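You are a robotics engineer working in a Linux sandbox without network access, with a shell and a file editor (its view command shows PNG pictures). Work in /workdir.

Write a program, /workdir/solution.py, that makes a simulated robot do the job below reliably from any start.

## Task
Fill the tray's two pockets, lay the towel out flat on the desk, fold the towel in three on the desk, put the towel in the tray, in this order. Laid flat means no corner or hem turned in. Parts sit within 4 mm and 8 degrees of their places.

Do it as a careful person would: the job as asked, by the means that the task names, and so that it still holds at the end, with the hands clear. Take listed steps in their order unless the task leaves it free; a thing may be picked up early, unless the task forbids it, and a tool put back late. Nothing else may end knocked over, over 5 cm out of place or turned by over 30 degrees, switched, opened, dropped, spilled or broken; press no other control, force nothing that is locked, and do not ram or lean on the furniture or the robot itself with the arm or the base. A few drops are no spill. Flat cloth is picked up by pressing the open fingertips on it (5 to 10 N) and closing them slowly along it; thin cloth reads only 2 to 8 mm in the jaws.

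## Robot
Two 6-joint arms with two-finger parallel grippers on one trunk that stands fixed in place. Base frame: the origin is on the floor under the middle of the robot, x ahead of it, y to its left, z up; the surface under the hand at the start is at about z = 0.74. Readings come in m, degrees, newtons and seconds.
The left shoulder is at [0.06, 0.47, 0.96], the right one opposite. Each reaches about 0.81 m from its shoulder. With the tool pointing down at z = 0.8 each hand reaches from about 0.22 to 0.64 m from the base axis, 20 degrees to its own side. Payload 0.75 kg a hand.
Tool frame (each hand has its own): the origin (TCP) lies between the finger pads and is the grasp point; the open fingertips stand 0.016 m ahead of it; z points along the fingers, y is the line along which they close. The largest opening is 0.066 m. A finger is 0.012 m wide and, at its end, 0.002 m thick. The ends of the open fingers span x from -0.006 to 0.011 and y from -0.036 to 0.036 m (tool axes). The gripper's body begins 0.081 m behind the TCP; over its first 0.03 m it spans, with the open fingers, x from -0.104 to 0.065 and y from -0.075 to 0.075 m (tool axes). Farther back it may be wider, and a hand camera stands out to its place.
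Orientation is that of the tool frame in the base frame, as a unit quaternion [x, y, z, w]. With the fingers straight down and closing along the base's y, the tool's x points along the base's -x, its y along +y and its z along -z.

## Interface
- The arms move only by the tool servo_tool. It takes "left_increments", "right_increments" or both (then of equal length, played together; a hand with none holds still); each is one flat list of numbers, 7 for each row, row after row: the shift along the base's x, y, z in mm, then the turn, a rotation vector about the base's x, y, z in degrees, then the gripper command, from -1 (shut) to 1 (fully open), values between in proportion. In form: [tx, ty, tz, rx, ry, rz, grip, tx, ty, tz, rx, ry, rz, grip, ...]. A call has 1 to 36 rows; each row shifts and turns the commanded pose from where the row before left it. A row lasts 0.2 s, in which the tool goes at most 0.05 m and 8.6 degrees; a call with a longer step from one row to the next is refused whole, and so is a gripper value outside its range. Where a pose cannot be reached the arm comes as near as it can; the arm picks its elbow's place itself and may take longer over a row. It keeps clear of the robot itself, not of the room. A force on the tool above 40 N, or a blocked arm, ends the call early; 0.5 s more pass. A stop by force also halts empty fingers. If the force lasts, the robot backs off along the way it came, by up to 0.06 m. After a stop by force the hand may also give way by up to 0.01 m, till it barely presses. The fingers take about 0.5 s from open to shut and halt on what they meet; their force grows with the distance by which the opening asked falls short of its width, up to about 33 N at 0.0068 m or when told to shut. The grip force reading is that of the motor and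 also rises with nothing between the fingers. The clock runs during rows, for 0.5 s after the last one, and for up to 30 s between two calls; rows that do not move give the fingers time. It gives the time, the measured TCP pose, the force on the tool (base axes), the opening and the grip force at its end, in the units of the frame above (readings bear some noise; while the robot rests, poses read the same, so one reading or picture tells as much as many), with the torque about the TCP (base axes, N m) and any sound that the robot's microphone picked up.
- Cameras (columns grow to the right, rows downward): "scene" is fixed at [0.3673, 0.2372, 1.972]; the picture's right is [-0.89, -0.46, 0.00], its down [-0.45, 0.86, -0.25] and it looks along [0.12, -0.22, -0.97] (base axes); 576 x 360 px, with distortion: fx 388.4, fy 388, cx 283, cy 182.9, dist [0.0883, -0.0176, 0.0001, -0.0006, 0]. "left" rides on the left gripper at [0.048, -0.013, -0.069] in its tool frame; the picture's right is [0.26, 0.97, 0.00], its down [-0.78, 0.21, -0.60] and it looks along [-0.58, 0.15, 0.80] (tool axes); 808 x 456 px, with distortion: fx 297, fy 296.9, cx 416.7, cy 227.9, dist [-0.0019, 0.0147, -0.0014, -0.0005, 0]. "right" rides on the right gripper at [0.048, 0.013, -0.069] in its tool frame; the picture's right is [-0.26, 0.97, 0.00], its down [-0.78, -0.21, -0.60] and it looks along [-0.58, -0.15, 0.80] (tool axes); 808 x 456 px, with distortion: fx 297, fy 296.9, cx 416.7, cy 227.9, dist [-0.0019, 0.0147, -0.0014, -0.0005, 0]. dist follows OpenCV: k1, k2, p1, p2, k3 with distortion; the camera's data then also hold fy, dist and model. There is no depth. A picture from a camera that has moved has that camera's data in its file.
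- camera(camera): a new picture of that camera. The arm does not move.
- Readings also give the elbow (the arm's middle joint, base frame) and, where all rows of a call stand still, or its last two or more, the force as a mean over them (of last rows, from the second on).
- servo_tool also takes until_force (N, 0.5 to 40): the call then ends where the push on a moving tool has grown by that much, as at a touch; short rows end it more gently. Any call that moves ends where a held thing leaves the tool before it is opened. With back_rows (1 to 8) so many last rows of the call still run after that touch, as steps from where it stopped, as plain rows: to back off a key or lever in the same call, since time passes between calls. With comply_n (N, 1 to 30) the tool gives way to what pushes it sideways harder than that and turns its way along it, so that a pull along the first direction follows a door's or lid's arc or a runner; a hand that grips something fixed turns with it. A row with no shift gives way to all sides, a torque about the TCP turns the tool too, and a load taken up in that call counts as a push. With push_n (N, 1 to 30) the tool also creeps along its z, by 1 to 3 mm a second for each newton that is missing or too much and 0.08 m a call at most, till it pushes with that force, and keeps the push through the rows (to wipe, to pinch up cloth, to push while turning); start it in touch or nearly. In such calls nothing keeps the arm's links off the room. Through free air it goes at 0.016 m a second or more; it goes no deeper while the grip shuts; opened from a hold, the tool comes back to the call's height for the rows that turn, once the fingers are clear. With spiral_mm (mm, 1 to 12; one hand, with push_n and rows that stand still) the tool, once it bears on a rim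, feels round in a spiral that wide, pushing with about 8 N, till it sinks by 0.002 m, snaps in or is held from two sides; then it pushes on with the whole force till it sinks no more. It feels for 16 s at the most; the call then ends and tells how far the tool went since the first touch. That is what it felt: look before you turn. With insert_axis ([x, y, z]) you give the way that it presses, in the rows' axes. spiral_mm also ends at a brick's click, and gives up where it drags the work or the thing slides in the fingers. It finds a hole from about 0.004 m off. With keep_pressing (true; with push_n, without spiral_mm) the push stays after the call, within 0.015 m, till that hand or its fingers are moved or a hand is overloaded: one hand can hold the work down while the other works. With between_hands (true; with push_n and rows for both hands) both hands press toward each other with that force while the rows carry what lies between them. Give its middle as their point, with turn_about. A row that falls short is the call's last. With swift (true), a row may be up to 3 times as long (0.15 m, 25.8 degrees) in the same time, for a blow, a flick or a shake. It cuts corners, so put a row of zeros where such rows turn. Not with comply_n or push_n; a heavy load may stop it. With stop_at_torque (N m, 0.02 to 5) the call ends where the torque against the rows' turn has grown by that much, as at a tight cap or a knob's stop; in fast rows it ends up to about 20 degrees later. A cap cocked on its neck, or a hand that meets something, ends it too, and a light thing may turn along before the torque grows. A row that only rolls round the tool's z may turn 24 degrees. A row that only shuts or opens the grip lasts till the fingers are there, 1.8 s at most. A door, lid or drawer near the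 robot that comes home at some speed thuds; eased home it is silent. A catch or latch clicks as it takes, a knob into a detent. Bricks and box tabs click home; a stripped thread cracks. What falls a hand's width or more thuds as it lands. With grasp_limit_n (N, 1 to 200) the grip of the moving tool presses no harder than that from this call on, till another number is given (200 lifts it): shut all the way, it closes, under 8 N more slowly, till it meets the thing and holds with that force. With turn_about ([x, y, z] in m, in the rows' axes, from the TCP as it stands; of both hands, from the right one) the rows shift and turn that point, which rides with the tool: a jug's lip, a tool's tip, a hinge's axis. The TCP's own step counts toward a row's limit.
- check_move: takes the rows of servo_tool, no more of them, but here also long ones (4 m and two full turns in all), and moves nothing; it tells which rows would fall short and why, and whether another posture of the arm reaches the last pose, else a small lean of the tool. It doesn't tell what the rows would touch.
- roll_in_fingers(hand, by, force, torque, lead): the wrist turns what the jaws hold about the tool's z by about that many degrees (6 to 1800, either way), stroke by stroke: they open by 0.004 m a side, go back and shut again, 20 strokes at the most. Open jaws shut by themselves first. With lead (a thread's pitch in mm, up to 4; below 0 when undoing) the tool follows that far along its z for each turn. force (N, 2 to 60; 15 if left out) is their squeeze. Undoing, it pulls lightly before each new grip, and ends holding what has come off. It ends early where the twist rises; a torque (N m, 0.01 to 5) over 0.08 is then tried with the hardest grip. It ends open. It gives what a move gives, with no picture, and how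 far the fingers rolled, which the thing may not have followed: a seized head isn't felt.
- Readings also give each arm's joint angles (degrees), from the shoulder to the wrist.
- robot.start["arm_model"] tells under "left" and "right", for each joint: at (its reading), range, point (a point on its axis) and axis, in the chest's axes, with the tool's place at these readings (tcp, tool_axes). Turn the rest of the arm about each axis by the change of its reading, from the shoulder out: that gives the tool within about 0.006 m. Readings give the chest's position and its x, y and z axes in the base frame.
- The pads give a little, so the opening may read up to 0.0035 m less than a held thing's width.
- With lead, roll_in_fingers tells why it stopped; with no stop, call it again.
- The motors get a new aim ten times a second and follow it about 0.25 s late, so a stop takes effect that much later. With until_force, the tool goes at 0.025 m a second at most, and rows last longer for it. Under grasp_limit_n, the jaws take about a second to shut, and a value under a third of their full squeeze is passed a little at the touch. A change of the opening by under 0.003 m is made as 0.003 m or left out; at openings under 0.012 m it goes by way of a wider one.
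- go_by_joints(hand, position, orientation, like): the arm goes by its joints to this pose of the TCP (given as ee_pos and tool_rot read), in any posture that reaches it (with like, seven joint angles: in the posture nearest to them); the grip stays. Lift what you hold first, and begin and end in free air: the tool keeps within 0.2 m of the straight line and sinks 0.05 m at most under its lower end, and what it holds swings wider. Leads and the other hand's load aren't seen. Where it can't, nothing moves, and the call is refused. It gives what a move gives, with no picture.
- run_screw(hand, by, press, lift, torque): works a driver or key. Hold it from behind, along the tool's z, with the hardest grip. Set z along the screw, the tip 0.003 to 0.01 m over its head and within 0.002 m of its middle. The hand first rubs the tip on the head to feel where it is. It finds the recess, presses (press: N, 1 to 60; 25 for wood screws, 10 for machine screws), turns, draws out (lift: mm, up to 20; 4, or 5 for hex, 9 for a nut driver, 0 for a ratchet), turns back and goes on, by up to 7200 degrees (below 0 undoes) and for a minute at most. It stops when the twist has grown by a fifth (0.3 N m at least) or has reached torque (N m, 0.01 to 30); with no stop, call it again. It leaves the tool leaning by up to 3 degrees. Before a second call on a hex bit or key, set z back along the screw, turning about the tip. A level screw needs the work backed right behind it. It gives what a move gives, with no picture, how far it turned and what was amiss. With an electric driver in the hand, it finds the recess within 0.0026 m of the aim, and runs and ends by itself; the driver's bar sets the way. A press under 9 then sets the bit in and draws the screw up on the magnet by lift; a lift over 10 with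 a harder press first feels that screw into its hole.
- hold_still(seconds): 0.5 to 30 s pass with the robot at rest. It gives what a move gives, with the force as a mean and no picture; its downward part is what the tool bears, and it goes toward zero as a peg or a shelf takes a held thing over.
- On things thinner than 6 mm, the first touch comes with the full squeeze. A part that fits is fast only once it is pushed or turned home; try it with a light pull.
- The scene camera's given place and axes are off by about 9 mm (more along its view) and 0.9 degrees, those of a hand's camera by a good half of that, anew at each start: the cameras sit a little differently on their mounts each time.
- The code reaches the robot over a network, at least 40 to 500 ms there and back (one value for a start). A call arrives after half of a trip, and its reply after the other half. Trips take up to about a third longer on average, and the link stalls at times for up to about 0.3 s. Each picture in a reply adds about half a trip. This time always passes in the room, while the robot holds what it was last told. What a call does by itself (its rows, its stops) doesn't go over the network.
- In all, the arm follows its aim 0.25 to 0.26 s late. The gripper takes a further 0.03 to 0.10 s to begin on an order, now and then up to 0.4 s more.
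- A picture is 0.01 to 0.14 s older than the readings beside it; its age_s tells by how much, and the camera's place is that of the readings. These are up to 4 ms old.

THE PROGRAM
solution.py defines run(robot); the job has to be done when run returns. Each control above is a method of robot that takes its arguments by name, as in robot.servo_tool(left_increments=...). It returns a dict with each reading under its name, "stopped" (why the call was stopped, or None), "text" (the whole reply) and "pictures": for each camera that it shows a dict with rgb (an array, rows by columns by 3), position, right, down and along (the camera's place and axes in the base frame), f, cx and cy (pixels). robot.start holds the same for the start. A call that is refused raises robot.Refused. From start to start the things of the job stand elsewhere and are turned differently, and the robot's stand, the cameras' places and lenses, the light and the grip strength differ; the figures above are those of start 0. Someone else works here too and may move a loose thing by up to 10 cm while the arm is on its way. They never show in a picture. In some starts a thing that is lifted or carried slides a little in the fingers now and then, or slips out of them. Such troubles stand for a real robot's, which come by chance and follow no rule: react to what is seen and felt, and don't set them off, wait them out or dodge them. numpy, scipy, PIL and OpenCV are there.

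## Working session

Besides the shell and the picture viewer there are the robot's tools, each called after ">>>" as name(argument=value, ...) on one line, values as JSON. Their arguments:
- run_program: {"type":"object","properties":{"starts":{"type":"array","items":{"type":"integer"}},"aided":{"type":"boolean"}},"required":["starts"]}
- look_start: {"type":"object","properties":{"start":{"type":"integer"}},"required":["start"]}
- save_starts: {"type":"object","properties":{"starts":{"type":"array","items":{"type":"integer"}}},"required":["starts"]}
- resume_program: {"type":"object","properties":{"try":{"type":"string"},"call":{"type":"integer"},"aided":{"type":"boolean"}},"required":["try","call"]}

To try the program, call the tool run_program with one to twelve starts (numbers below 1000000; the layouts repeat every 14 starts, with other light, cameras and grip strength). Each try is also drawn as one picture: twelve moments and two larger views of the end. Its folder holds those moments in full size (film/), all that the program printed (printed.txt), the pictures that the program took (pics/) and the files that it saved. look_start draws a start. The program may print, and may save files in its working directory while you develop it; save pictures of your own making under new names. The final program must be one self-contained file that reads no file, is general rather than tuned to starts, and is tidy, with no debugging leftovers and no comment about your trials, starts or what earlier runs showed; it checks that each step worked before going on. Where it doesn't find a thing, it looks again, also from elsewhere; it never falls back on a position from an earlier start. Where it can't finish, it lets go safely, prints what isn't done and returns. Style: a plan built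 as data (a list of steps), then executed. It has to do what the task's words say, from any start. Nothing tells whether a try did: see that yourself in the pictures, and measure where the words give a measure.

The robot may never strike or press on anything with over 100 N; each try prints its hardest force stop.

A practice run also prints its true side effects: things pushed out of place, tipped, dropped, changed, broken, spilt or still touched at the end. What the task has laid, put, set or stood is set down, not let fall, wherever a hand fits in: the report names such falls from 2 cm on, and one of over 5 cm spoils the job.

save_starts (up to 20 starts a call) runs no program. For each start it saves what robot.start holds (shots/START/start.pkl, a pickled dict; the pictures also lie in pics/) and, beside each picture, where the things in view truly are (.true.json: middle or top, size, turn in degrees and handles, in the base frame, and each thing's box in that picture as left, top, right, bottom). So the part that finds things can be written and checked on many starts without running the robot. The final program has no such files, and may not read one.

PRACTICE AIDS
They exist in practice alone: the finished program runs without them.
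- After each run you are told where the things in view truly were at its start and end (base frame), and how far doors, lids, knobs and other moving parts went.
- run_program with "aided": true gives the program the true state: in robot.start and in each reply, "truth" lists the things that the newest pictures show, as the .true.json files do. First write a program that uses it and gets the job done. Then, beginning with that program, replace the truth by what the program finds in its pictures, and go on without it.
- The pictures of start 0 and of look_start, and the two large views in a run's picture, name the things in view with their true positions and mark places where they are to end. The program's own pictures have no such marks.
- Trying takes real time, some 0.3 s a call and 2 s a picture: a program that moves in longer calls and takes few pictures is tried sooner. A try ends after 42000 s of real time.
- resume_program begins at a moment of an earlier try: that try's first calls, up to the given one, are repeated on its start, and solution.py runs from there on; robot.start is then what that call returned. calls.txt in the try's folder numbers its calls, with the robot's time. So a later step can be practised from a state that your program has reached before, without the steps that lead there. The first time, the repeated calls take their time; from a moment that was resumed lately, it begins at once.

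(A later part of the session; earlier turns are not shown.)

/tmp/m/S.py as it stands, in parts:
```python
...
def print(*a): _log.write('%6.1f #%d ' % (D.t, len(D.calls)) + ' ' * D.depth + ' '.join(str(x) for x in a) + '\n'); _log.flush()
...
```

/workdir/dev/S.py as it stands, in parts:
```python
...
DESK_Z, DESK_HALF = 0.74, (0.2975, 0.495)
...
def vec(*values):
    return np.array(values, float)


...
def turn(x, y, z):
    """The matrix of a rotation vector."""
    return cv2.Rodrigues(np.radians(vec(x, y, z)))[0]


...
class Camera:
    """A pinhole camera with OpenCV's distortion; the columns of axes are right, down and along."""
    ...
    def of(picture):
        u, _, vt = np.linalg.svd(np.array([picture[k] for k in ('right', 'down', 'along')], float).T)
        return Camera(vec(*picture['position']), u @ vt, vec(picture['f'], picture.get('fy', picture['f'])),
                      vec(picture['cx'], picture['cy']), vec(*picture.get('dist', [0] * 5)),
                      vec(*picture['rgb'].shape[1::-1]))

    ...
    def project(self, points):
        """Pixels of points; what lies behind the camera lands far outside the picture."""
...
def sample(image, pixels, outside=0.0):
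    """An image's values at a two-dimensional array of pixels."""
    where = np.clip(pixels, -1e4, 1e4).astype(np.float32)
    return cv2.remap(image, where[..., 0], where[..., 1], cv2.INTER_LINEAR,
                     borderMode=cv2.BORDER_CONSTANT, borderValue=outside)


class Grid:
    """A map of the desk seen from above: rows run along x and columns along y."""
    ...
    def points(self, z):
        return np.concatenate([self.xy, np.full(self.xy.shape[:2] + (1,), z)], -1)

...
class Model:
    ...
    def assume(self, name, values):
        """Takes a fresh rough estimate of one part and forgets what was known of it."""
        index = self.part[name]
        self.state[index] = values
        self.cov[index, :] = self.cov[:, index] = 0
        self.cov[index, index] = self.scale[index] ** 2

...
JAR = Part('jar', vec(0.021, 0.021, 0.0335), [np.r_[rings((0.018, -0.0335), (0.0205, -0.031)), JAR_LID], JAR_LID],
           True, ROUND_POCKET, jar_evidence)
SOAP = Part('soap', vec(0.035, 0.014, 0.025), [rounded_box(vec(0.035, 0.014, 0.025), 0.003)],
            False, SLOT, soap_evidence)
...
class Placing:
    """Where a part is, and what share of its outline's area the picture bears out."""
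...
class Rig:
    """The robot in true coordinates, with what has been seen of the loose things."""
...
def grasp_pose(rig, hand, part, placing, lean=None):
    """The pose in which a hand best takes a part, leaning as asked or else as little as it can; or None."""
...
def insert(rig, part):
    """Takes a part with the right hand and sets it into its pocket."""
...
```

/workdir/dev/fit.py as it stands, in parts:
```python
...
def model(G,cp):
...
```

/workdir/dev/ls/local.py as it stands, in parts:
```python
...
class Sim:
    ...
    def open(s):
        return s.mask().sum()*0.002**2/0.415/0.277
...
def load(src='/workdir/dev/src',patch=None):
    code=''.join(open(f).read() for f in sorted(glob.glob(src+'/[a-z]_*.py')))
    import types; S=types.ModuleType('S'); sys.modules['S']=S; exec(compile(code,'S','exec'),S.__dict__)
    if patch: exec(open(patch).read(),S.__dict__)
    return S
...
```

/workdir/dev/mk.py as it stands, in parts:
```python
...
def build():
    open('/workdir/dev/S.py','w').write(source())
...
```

>>> run_program(starts=[135,136,14000,27999,70008,140003,280001,420005,560007,700002,840012,980004], aided=false)

```text
start 135: the program ran to its end; ended at 490 s after 255 calls; force stops 1, the hardest at 52 N; side effects: none; picture: runs/023_start135/film.png
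truly, at the start (base frame, m): bath salts jar middle [0.301, 0.316, 0.773], turned -104.0 degrees; wrapped soap middle [0.394, 0.422, 0.765], turned 32.0 degrees; towel middle [0.533, 0.283, 0.76], its own corners [[0.529, 0.35, 0.743], [0.438, 0.253, 0.743], [0.641, 0.15, 0.743], [0.583, 0.395, 0.754]], 30% lying open; desk top [0.499, 0.01, 0.74], turned -90.0 degrees; tray top [0.478, -0.335, 0.745], turned -90.0 degrees; gift tray middle [0.445, -0.335, 0.757], turned -90.0 degrees
truly, at the end (base frame, m): bath salts jar middle [0.285, -0.287, 0.778], turned -152.0 degrees; wrapped soap middle [0.283, -0.374, 0.77], turned -90.0 degrees; towel middle [0.476, -0.325, 0.755], its own corners [[0.338, -0.266, 0.753], [0.609, -0.268, 0.758], [0.605, -0.398, 0.774], [0.331, -0.382, 0.776]], 35% lying open; desk top [0.499, 0.01, 0.74], turned -90.0 degrees; tray top [0.478, -0.335, 0.745], turned -90.0 degrees; gift tray middle [0.445, -0.335, 0.757], turned -90.0 degrees
Could not lay the towel flat: the towel does not lie flat.
Done.

start 136: the program ran to its end; ended at 497 s after 246 calls; force stops 0; side effects: none; picture: runs/023_start136/film.png
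truly, at the start (base frame, m): bath salts jar middle [0.319, 0.304, 0.773], turned -172.0 degrees; wrapped soap middle [0.308, 0.41, 0.765], turned 52.0 degrees; towel middle [0.553, 0.315, 0.76], its own corners [[0.515, 0.391, 0.743], [0.467, 0.261, 0.743], [0.699, 0.277, 0.744], [0.489, 0.382, 0.757]], 29% lying open; desk top [0.499, 0.01, 0.74], turned -90.0 degrees; tray top [0.478, -0.335, 0.745], turned -90.0 degrees; gift tray middle [0.445, -0.335, 0.757], turned -90.0 degrees
truly, at the end (base frame, m): bath salts jar middle [0.285, -0.285, 0.778], turned 140.0 degrees; wrapped soap middle [0.284, -0.373, 0.77], turned -90.0 degrees; towel middle [0.483, -0.335, 0.756], its own corners [[0.335, -0.399, 0.755], [0.607, -0.41, 0.772], [0.614, -0.283, 0.756], [0.355, -0.273, 0.758]], 35% lying open; desk top [0.499, 0.01, 0.74], turned -90.0 degrees; tray top [0.478, -0.335, 0.745], turned -90.0 degrees; gift tray middle [0.445, -0.335, 0.757], turned -90.0 degrees
Could not lay the towel flat: the towel does not lie flat.
Done.

start 14000: the program ran to its end; ended at 2448 s after 1200 calls; force stops 27, the hardest at 54 N; side effects: none; picture: runs/023_start14000/film.png
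truly, at the start (base frame, m): bath salts jar middle [0.303, 0.163, 0.773], turned 178.0 degrees; wrapped soap middle [0.385, 0.344, 0.765], turned -104.0 degrees; towel middle [0.63, 0.278, 0.761], its own corners [[0.619, 0.344, 0.743], [0.543, 0.234, 0.743], [0.751, 0.171, 0.743], [0.646, 0.396, 0.76]], 29% lying open; desk top [0.549, -0.04, 0.74], turned -90.0 degrees; tray top [0.528, -0.385, 0.745], turned -90.0 degrees; gift tray middle [0.495, -0.385, 0.757], turned -90.0 degrees
truly, at the end (base frame, m): bath salts jar middle [0.335, -0.338, 0.778], turned 157.0 degrees; wrapped soap middle [0.333, -0.424, 0.77], turned -90.0 degrees; towel middle [0.589, -0.031, 0.749], its own corners [[0.39, 0.04, 0.749], [0.421, -0.117, 0.751], [0.643, -0.126, 0.754], [0.657, 0.117, 0.745]], 60% lying open; desk top [0.549, -0.04, 0.74], turned -90.0 degrees; tray top [0.528, -0.385, 0.745], turned -90.0 degrees; gift tray middle [0.495, -0.385, 0.757], turned -90.0 degrees
Could not take a corner of the towel: the towel hangs too short for that.
Could not lay the towel into the tray: the towel does not lie neatly within the tray.
Could not see that the towel is folded in three: the folds are askew.
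Could not take a corner of the towel: the towel hangs too short for that.
Could not lay the towel flat: the towel does not lie flat.
Could not lay the towel flat: the towel does not lie flat.
Could not lay the towel flat: the fingers get no hold of the towel.
Could not lay the towel flat: the towel does not lie flat.
Could not lay the towel flat: the towel offers no hold where one is needed.
Not done: take a corner of the towel; take the opposite corner; take a neighbouring corner; spread the towel; lay the towel flat; fold the near third over; fold the far third over; see that the towel is folded in three; lay the towel into the tray

start 27999: the program ran to its end; ended at 495 s after 249 calls; force stops 2, the hardest at 50 N; side effects: none; picture: runs/023_start27999/film.png
truly, at the start (base frame, m): bath salts jar middle [0.398, 0.288, 0.773], turned 5.0 degrees; wrapped soap middle [0.344, 0.398, 0.765], turned 31.0 degrees; towel middle [0.648, 0.272, 0.759], its own corners [[0.644, 0.341, 0.743], [0.547, 0.254, 0.743], [0.753, 0.139, 0.743], [0.678, 0.385, 0.743]], 33% lying open; desk top [0.549, -0.04, 0.74], turned -90.0 degrees; tray top [0.528, -0.385, 0.745], turned -90.0 degrees
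truly, at the end (base frame, m): bath salts jar middle [0.334, -0.337, 0.778], turned -40.0 degrees; wrapped soap middle [0.333, -0.424, 0.77], turned -90.0 degrees; towel middle [0.539, -0.384, 0.755], its own corners [[0.654, -0.326, 0.757], [0.409, -0.321, 0.756], [0.39, -0.459, 0.748], [0.658, -0.457, 0.768]], 36% lying open; desk top [0.549, -0.04, 0.74], turned -90.0 degrees; tray top [0.528, -0.385, 0.745], turned -90.0 degrees; gift tray middle [0.495, -0.385, 0.757], turned -90.0 degrees
Could not take a corner of the towel: the towel hangs too short for that.
Done.

start 70008: the program ran to its end; ended at 411 s after 209 calls; force stops 1, the hardest at 50 N; side effects: none; picture: runs/023_start70008/film.png
truly, at the start (base frame, m): bath salts jar middle [0.268, 0.32, 0.773], turned 138.0 degrees; wrapped soap middle [0.344, 0.433, 0.765], turned 58.0 degrees; towel middle [0.458, 0.356, 0.758], its own corners [[0.379, 0.374, 0.743], [0.361, 0.32, 0.744], [0.596, 0.259, 0.743], [0.465, 0.484, 0.743]], 33% lying open; desk top [0.449, 0.01, 0.74], turned -90.0 degrees; tray top [0.428, -0.335, 0.745], turned -90.0 degrees; gift tray middle [0.395, -0.335, 0.757], turned -90.0 degrees
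truly, at the end (base frame, m): bath salts jar middle [0.233, -0.286, 0.778], turned 105.0 degrees; wrapped soap middle [0.235, -0.373, 0.77], turned -90.0 degrees; towel middle [0.426, -0.322, 0.757], its own corners [[0.551, -0.268, 0.754], [0.301, -0.277, 0.757], [0.289, -0.41, 0.753], [0.562, -0.388, 0.755]], 38% lying open; desk top [0.449, 0.01, 0.74], turned -90.0 degrees; tray top [0.428, -0.335, 0.745], turned -90.0 degrees; gift tray middle [0.395, -0.335, 0.757], turned -90.0 degrees
Done.

start 140003: the program ran to its end; ended at 952 s after 479 calls; force stops 0; side effects: none; picture: runs/023_start140003/film.png
truly, at the start (base frame, m): bath salts jar middle [0.403, 0.402, 0.773], turned -59.0 degrees; wrapped soap middle [0.3, 0.389, 0.765], turned -1.0 degrees; towel middle [0.549, 0.274, 0.759], its own corners [[0.556, 0.348, 0.743], [0.448, 0.266, 0.743], [0.645, 0.129, 0.743], [0.597, 0.386, 0.757]], 33% lying open; desk top [0.499, 0.01, 0.74], turned -90.0 degrees; tray top [0.478, -0.335, 0.745], turned -90.0 degrees; gift tray middle [0.445, -0.335, 0.757], turned -90.0 degrees
truly, at the end (base frame, m): bath salts jar middle [0.284, -0.285, 0.778], turned -124.0 degrees; wrapped soap middle [0.285, -0.372, 0.77], turned -90.0 degrees; towel middle [0.481, -0.331, 0.756], its own corners [[0.361, -0.262, 0.754], [0.615, -0.282, 0.763], [0.608, -0.407, 0.765], [0.333, -0.388, 0.781]], 35% lying open; desk top [0.499, 0.01, 0.74], turned -90.0 degrees; tray top [0.478, -0.335, 0.745], turned -90.0 degrees; gift tray middle [0.445, -0.335, 0.757], turned -90.0 degrees
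Could not lay the towel flat: the towel offers no hold where one is needed.
Could not lay the towel flat: the towel offers no hold where one is needed.
Could not lay the towel flat: the towel does not lie flat.
Could not take a corner of the towel: the towel hangs too short for that.
Could not lay the towel flat: the towel does not lie flat.
Done.

start 280001: the program ran to its end; ended at 452 s after 204 calls; force stops 0; side effects: none; picture: runs/023_start280001/film.png
truly, at the start (base frame, m): bath salts jar middle [0.286, 0.282, 0.773], turned -143.0 degrees; wrapped soap middle [0.426, 0.446, 0.765], turned 98.0 degrees; towel middle [0.536, 0.324, 0.759], its own corners [[0.538, 0.388, 0.743], [0.437, 0.311, 0.743], [0.636, 0.196, 0.743], [0.548, 0.436, 0.765]], 30% lying open; desk top [0.499, 0.01, 0.74], turned -90.0 degrees; tray top [0.478, -0.335, 0.745], turned -90.0 degrees; gift tray middle [0.445, -0.335, 0.757], turned -90.0 degrees
truly, at the end (base frame, m): bath salts jar middle [0.283, -0.286, 0.778], turned 167.0 degrees; wrapped soap middle [0.283, -0.373, 0.77], turned 90.0 degrees; towel middle [0.481, -0.326, 0.757], its own corners [[0.605, -0.271, 0.756], [0.354, -0.262, 0.756], [0.333, -0.389, 0.762], [0.608, -0.399, 0.769]], 35% lying open; desk top [0.499, 0.01, 0.74], turned -90.0 degrees; tray top [0.478, -0.335, 0.745], turned -90.0 degrees; gift tray middle [0.445, -0.335, 0.757], turned -90.0 degrees
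Done.

start 420005: the program ran to its end; ended at 338 s after 194 calls; force stops 0; side effects: none; picture: runs/023_start420005/film.png
truly, at the start (base frame, m): bath salts jar middle [0.365, 0.287, 0.773], turned -162.0 degrees; wrapped soap middle [0.285, 0.41, 0.765], turned 167.0 degrees; towel middle [0.555, 0.273, 0.758], its own corners [[0.51, 0.347, 0.743], [0.471, 0.211, 0.743], [0.709, 0.231, 0.743], [0.507, 0.385, 0.756]], 32% lying open; desk top [0.499, 0.01, 0.74], turned -90.0 degrees; tray top [0.478, -0.335, 0.745], turned -90.0 degrees; gift tray middle [0.445, -0.335, 0.757], turned -90.0 degrees
truly, at the end (base frame, m): bath salts jar middle [0.285, -0.286, 0.778], turned 157.0 degrees; wrapped soap middle [0.284, -0.372, 0.77], turned 90.0 degrees; towel middle [0.489, -0.326, 0.755], its own corners [[0.608, -0.269, 0.759], [0.347, -0.285, 0.756], [0.35, -0.399, 0.765], [0.619, -0.399, 0.773]], 37% lying open; desk top [0.499, 0.01, 0.74], turned -90.0 degrees; tray top [0.478, -0.335, 0.745], turned -90.0 degrees; gift tray middle [0.445, -0.335, 0.757], turned -90.0 degrees
Done.

start 560007: the program ran to its end; ended at 124 s after 77 calls; force stops 0; side effects: none; picture: runs/023_start560007/film.png
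truly, at the start (base frame, m): bath salts jar middle [0.226, 0.287, 0.773], turned -133.0 degrees; wrapped soap middle [0.308, 0.324, 0.765], turned -34.0 degrees; towel middle [0.487, 0.305, 0.76], its own corners [[0.51, 0.372, 0.743], [0.387, 0.316, 0.743], [0.574, 0.177, 0.743], [0.484, 0.396, 0.76]], 29% lying open; desk top [0.449, 0.01, 0.74], turned -90.0 degrees; tray top [0.428, -0.335, 0.745], turned -90.0 degrees; gift tray middle [0.395, -0.335, 0.757], turned -90.0 degrees
truly, at the end (base frame, m): bath salts jar middle [0.204, 0.321, 0.761], turned -24.0 degrees; wrapped soap middle [0.308, 0.324, 0.765], turned -34.0 degrees; towel middle [0.487, 0.305, 0.76], its own corners [[0.51, 0.372, 0.743], [0.387, 0.316, 0.743], [0.574, 0.177, 0.743], [0.484, 0.396, 0.76]], 29% lying open; desk top [0.449, 0.01, 0.74], turned -90.0 degrees; tray top [0.428, -0.335, 0.745], turned -90.0 degrees; gift tray middle [0.395, -0.335, 0.757], turned -90.0 degrees
Could not bring the jar to the right hand: stopped in row 8 (left hand): the held thing left the tool; the commanded pose is now the measured one.
Could not bring the jar to the right hand: the jar is out of the right hand's reach.
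Could not bring the jar to the right hand: the jar is out of the right hand's reach.
Could not bring the jar to the right hand: the jar is out of the right hand's reach.
Could not bring the jar to the right hand: the jar is out of the right hand's reach.
Could not bring the jar to the right hand: the jar is out of the right hand's reach.
Not done: bring the jar to the right hand; set the jar into its pocket; bring the soap to the right hand; set the soap into its pocket; take a corner of the towel; take the opposite corner; take a neighbouring corner; spread the towel; lay the towel flat; fold the near third over; fold the far third over; see that the towel is folded in three; lay the towel into the tray

start 700002: the program ran to its end; ended at 365 s after 195 calls; force stops 0; side effects: none; picture: runs/023_start700002/film.png
truly, at the start (base frame, m): bath salts jar middle [0.344, 0.301, 0.773], turned 113.0 degrees; wrapped soap middle [0.343, 0.421, 0.765], turned -51.0 degrees; towel middle [0.55, 0.367, 0.759], its own corners [[0.528, 0.442, 0.743], [0.452, 0.323, 0.743], [0.695, 0.299, 0.743], [0.498, 0.439, 0.76]], 31% lying open; desk top [0.499, 0.01, 0.74], turned -90.0 degrees; tray top [0.478, -0.335, 0.745], turned -90.0 degrees; gift tray middle [0.445, -0.335, 0.757], turned -90.0 degrees
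truly, at the end (base frame, m): bath salts jar middle [0.285, -0.287, 0.778], turned 73.0 degrees; wrapped soap middle [0.284, -0.374, 0.77], turned -90.0 degrees; towel middle [0.478, -0.333, 0.757], its own corners [[0.605, -0.277, 0.756], [0.347, -0.307, 0.759], [0.34, -0.415, 0.749], [0.616, -0.398, 0.763]], 36% lying open; desk top [0.499, 0.01, 0.74], turned -90.0 degrees; tray top [0.478, -0.335, 0.745], turned -90.0 degrees; gift tray middle [0.445, -0.335, 0.757], turned -90.0 degrees
Done.

start 840012: the program ran to its end; ended at 661 s after 360 calls; force stops 4, the hardest at 50 N; side effects: none; picture: runs/023_start840012/film.png
truly, at the start (base frame, m): bath salts jar middle [0.39, 0.45, 0.773], turned 153.0 degrees; wrapped soap middle [0.309, 0.41, 0.765], turned 48.0 degrees; towel middle [0.478, 0.272, 0.758], its own corners [[0.472, 0.342, 0.743], [0.384, 0.241, 0.743], [0.595, 0.148, 0.743], [0.504, 0.384, 0.76]], 32% lying open; desk top [0.499, 0.01, 0.74], turned -90.0 degrees; tray top [0.478, -0.335, 0.745], turned -90.0 degrees; gift tray middle [0.445, -0.335, 0.757], turned -90.0 degrees
truly, at the end (base frame, m): bath salts jar middle [0.284, -0.286, 0.778], turned 87.0 degrees; wrapped soap middle [0.283, -0.373, 0.77], turned -89.0 degrees; towel middle [0.491, -0.332, 0.755], its own corners [[0.357, -0.273, 0.754], [0.63, -0.281, 0.758], [0.616, -0.411, 0.763], [0.339, -0.4, 0.767]], 37% lying open; desk top [0.499, 0.01, 0.74], turned -90.0 degrees; tray top [0.478, -0.335, 0.745], turned -90.0 degrees; gift tray middle [0.445, -0.335, 0.757], turned -90.0 degrees
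Could not lay the towel flat: the towel offers no hold where one is needed.
Could not lay the towel flat: the towel offers no hold where one is needed.
Done.

start 980004: the program ran to its end; ended at 348 s after 193 calls; force stops 0; side effects: none; picture: runs/023_start980004/film.png
truly, at the start (base frame, m): bath salts jar middle [0.334, 0.278, 0.773], turned 91.0 degrees; wrapped soap middle [0.284, 0.439, 0.765], turned 98.0 degrees; towel middle [0.552, 0.306, 0.76], its own corners [[0.52, 0.36, 0.743], [0.475, 0.242, 0.743], [0.687, 0.297, 0.743], [0.484, 0.371, 0.745]], 27% lying open; desk top [0.499, 0.01, 0.74], turned -90.0 degrees; tray top [0.478, -0.335, 0.745], turned -90.0 degrees; gift tray middle [0.445, -0.335, 0.757], turned -90.0 degrees
truly, at the end (base frame, m): bath salts jar middle [0.284, -0.287, 0.778], turned 54.0 degrees; wrapped soap middle [0.285, -0.372, 0.77], turned 90.0 degrees; towel middle [0.483, -0.327, 0.754], its own corners [[0.626, -0.281, 0.76], [0.352, -0.264, 0.758], [0.327, -0.39, 0.75], [0.601, -0.414, 0.751]], 38% lying open; desk top [0.499, 0.01, 0.74], turned -90.0 degrees; tray top [0.478, -0.335, 0.745], turned -90.0 degrees; gift tray middle [0.445, -0.335, 0.757], turned -90.0 degrees
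Done.
```

```bash
cd /workdir
python3 - <<'E'
import glob,os,cv2,numpy as np
def files(r): return sorted(glob.glob('runs/%s/pics/*.png'%r),key=lambda f:int(os.path.basename(f).split('_')[0]))
fs=files('023_start560007'); print([os.path.basename(f)[:-4] for f in fs[14:]])
ims=[]
for f in fs[14:26]:
    im=cv2.resize(cv2.imread(f),(452,255)); cv2.putText(im,os.path.basename(f),(3,14),0,0.5,(0,255,255),1); ims.append(im)
cv2.imwrite('dev/v.png',np.vstack([np.hstack(ims[i:i+4]) for i in range(0,12,4)]))
E
awk '{printf "%s:%s%s ", $1,$2,substr($4,1,1)}' runs/023_start560007/calls.txt | cut -c1-700
```

```text
['022_left', '023_right', '024_scene', '028_left', '030_left', '033_left', '043_left', '044_right', '045_scene', '052_left', '053_right', '054_scene', '057_left', '058_right', '059_scene', '065_left', '066_right', '067_scene', '073_left', '074_right', '075_scene', '078_left', '079_right', '080_scene', '087_left', '088_right', '089_scene']
1:3.2s 2:3.4c 3:7.8s 4:7.9c 5:8.1c 6:11.2s 7:11.3c 8:11.4c 9:14.9s 10:15.0c 11:15.2c 12:18.3s 13:18.4c 14:18.6c 15:22.6s 16:22.7c 17:22.9c 18:27.1s 19:27.2c 20:27.3c 21:27.5c 22:31.7s 23:33.8s 24:33.8c 25:36.5s 26:36.6c 27:39.8s 28:39.9c 29:43.0s 30:45.0s 31:46.2s 32:49.0s 33:50.4s 34:51.4s 35:55.0s 36:55.1c 37:55.3c 38:55.5c 39:61.0s 40:62.0s 41:63.0s 42:68.7s 43:68.7c 44:68.9c 45:69.0c 46:77.4s 47:77.5c 48:77.7c 49:77.8c 50:82.4s 51:83.4s 52:84.4s 53:87.2s 54:87.3c 55:87.5c 56:87.7c 57:92.2s 58:93.3s 59:94.3s 60:96.5s 61:96.6c 62:96.7c 63:96.9c 64:102.6s 65:102.7c 66:102.9c 67:103.0c 68:109.3s 69:110.4s 70:111.4s 71:115.2s 72:115.3c 73:115.5c 74:115.6c 75:122.1s 76:123.1s 77:124.1s 
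```

View /workdir/dev/v.png

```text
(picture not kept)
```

```bash
cd /workdir; cat > dev/reach2.py <<'E'
import sys,pickle; sys.path.insert(0,'/workdir/dev'); import mk; mk.build(); from S import *
import S
class R:
    start=pickle.load(open('/workdir/shots/7/start.pkl','rb'))
rig=Rig(R); rig.model.assume('desk',(0.449,0.01,*DESK_HALF)); rig.model.assume('tray',(0.395,-0.335,0))
class T: rim=np.zeros((0,2))
rig.towel=T
def table(part,stance,ys,xs,yaws):
    h=np.abs(stance[2])@part.half
    for y in ys:
        print(' y=%.2f '%y+' | '.join('x%.3f '%x+''.join('#' if any(grasp_pose(rig,hand,part,Placing(vec(x,y,DESK_Z+h),turn(0,0,a)@stance)) is not None for hand in ('left','right')[:1+(y<0.15)]) else '.' for a in yaws) for x in xs))
if __name__=='__main__':
    print('jar lying, axis 0..165'); table(JAR,turn(0,90,0),(0.42,0.32,0.1),(0.195,0.205,0.22,0.235,0.25),range(0,180,20))
    print('jar upright'); table(JAR,np.eye(3),(0.42,0.32,0.1),(0.195,0.205,0.22,0.235,0.25),[0])
    print('soap upright'); table(SOAP,np.eye(3),(0.42,0.32),(0.195,0.205,0.22,0.235,0.25),range(0,180,20))
    print('soap flat'); table(SOAP,turn(90,0,0),(0.42,0.32),(0.205,0.22,0.235,0.25),range(0,180,20))
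E
time python3 dev/reach2.py; python3 - <<'E'
import glob,os,cv2,numpy as np
d='/workdir/runs/023_start560007/'
ims=[cv2.resize(cv2.imread(d+'pics/%s.png'%n),(606,342)) for n in ('033_left','057_left','065_left','078_left','087_left')]
f=cv2.imread(d+'film/'+sorted(os.listdir(d+'film'))[-1]); ims.append(cv2.resize(f,(606,342)))
cv2.imwrite('/workdir/dev/v.png',np.vstack([np.hstack(ims[:3]),np.hstack(ims[3:])]))
E
```

```text
jar lying, axis 0..165
 y=0.42 x0.195 ......... | x0.205 #........ | x0.220 ##......# | x0.235 ######### | x0.250 #########
 y=0.32 x0.195 ......... | x0.205 #........ | x0.220 ##......# | x0.235 ######### | x0.250 #########
 y=0.10 x0.195 ......... | x0.205 #........ | x0.220 ##......# | x0.235 ######### | x0.250 #########
jar upright
 y=0.42 x0.195 . | x0.205 # | x0.220 # | x0.235 # | x0.250 #
 y=0.32 x0.195 . | x0.205 # | x0.220 # | x0.235 # | x0.250 #
 y=0.10 x0.195 . | x0.205 # | x0.220 # | x0.235 # | x0.250 #
soap upright
 y=0.42 x0.195 ......... | x0.205 #........ | x0.220 ###....## | x0.235 ######### | x0.250 #########
 y=0.32 x0.195 ......... | x0.205 #........ | x0.220 ###....## | x0.235 ######### | x0.250 #########
soap flat
 y=0.42 x0.205 #........ | x0.220 ##......# | x0.235 ######### | x0.250 #########
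 y=0.32 x0.205 #........ | x0.220 ##......# | x0.235 ######### | x0.250 #########
real	0m7.387s
user	0m7.273s
sys	0m0.136s
```

View /workdir/dev/v.png

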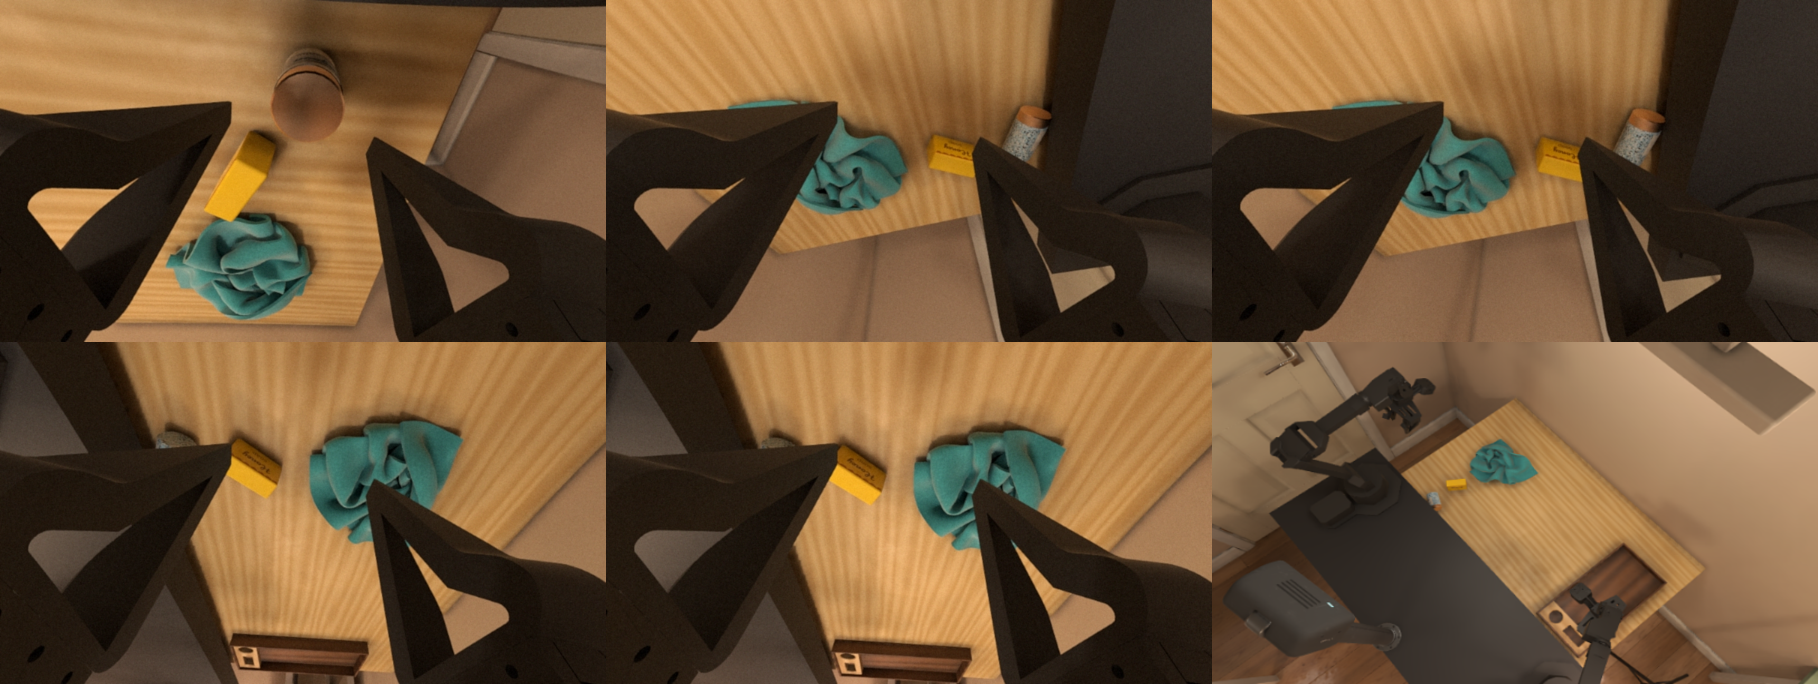

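```bash
cd /workdir && cat > dev/ov.py <<'E'
# ov.py run_start [first [count]] : all overview triples of a final-build run, from above
import sys,glob,os,cv2,json,numpy as np
sys.path.insert(0,'/workdir/dev'); import mk; mk.build(); from S import *
G=Grid((0.2,-0.24),(0.8,0.24),0.004)
def top(f):
    p=json.load(open(f[:-4]+'.json')); p['rgb']=cv2.imread(f); return sample(p['rgb'],Camera.of(p).project(G.points(0.745)))[::-1,::-1].copy()
def teal(im):
    b,g,r=np.moveaxis(im.astype(float),-1,0); return ((g+b-1.7*r)/(r+g+b+40)>0.1)&(g>50)
d='/workdir/runs/'+sys.argv[1]; C=[l.split() for l in open(d+'/calls.txt')]; cam=[c for c in C if c[3]=='camera']
fs=sorted(glob.glob(d+'/pics/*.png'),key=lambda f:int(os.path.basename(f).split('_')[0]))[3:]; n=[f.split('_')[-1][:-4] for f in fs]; tiles=[]
for i in range(25,len(fs)-2):
    if n[i:i+3]==['left','right','scene']:
        a,b=top(fs[i]),top(fs[i+1]); im=a if teal(a).sum()>teal(b).sum() else b
        cv2.putText(im,'#%s %.0fs'%(cam[i][0],float(cam[i][1])),(2,11),0,0.38,(0,0,160),1); tiles.append(im)
while len(tiles)%14: tiles.append(tiles[0]*0)
cv2.imwrite('/workdir/dev/v.png',np.vstack([np.hstack(tiles[i:i+14]) for i in range(0,len(tiles),14)]))
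E
python3 dev/ov.py 023_start14000; awk 'NR>=130&&NR<=480{printf "%s%s ", (substr($4,1,1)=="c"?"c":$1":"), (substr($4,1,1)=="c"?"":sprintf("%.1f",$2-t))} {t=$2}' runs/023_start14000/calls.txt | fold -w 230
```

```text
130:1.9 131:1.5 132:1.4 133:3.9 c c c 137:3.4 138:4.9 c 140:2.9 141:1.2 142:9.8 143:6.7 144:4.9 c 146:4.2 147:3.6 c c 150:2.4 c 152:2.8 153:1.4 154:4.5 155:6.6 156:3.3 c 158:4.6 159:3.3 160:1.5 161:1.7 162:3.0 c c 165:4.1 c 167:3.
0 168:1.3 169:4.7 170:6.0 171:3.7 172:1.9 173:3.0 c c c 177:2.8 c c 180:3.0 181:3.3 182:5.4 183:5.0 184:2.3 185:2.7 c c c 189:3.1 c c 192:2.9 193:1.5 194:1.3 195:2.5 196:2.7 c c c 200:3.1 c c 203:2.9 204:1.3 205:2.2 206:1.8 207:2.
7 208:2.9 c c c 212:3.0 c c 215:2.9 216:2.2 217:1.3 218:2.4 219:2.7 c c c 223:2.9 c c 226:2.8 227:1.3 228:1.3 229:3.4 230:2.4 c 232:3.2 233:2.5 234:2.5 c c c 238:2.7 c c 241:3.1 242:1.3 243:3.7 244:3.8 245:2.4 246:2.5 c c c 250:2.
2 251:6.2 c 253:4.4 c 255:2.8 256:1.4 257:1.2 258:3.3 259:3.2 c 261:6.4 262:4.4 263:2.3 264:6.4 c 266:2.3 c 268:1.7 269:1.3 270:1.9 c 272:2.2 c 274:1.7 275:1.3 276:6.3 c c c 280:3.4 281:3.9 282:4.3 283:2.6 284:1.3 285:1.3 286:1.2 
287:1.3 288:3.7 289:2.7 290:8.3 291:6.7 292:4.1 293:1.2 294:2.2 295:4.5 c c c 299:3.4 300:2.5 c 302:2.8 303:1.3 304:5.3 305:2.5 306:4.9 c 308:1.3 309:4.5 310:3.1 311:6.0 312:1.1 313:2.1 314:1.4 315:1.4 316:3.8 c c c 320:3.4 321:4.
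2 c 323:2.9 324:4.7 325:5.8 326:4.9 c 328:4.3 329:3.5 c c 332:2.4 c 334:2.8 335:1.3 336:1.5 337:9.0 338:5.2 339:3.2 c 341:1.8 342:1.7 343:2.9 c c 346:3.9 c 348:3.0 349:1.3 350:9.2 351:5.9 352:3.8 353:2.1 354:3.1 c c c 358:2.8 c c 
361:3.0 362:3.3 363:4.3 364:3.7 365:2.6 366:2.5 c c c 370:2.8 c c 373:2.9 374:3.8 375:5.6 376:5.0 377:2.4 378:2.8 c c c 382:3.1 c c 385:3.0 386:1.3 387:1.5 388:1.4 389:2.4 390:2.7 c c c 394:3.1 c c 397:3.0 398:1.4 399:1.3 400:1.8 
401:1.8 402:2.5 403:2.7 c c c 407:3.1 c c 410:3.1 411:1.9 412:1.3 413:2.5 414:2.7 c c c 418:3.4 c c 421:2.9 422:1.3 423:1.3 424:3.4 425:5.7 426:4.9 427:2.4 428:2.7 c c c 432:3.0 c c 435:2.9 436:1.7 437:1.4 438:2.4 439:2.7 c c c 44
3:3.3 c c 446:2.9 447:1.4 448:1.4 449:2.1 450:1.4 451:2.3 452:2.7 c c c 456:3.2 c c 459:3.1 460:1.5 461:1.5 462:1.4 463:2.3 464:2.7 c c c 468:3.1 c c 471:2.9 472:3.8 473:4.4 474:3.7 475:2.2 476:2.5 c c c 480:2.6 
```

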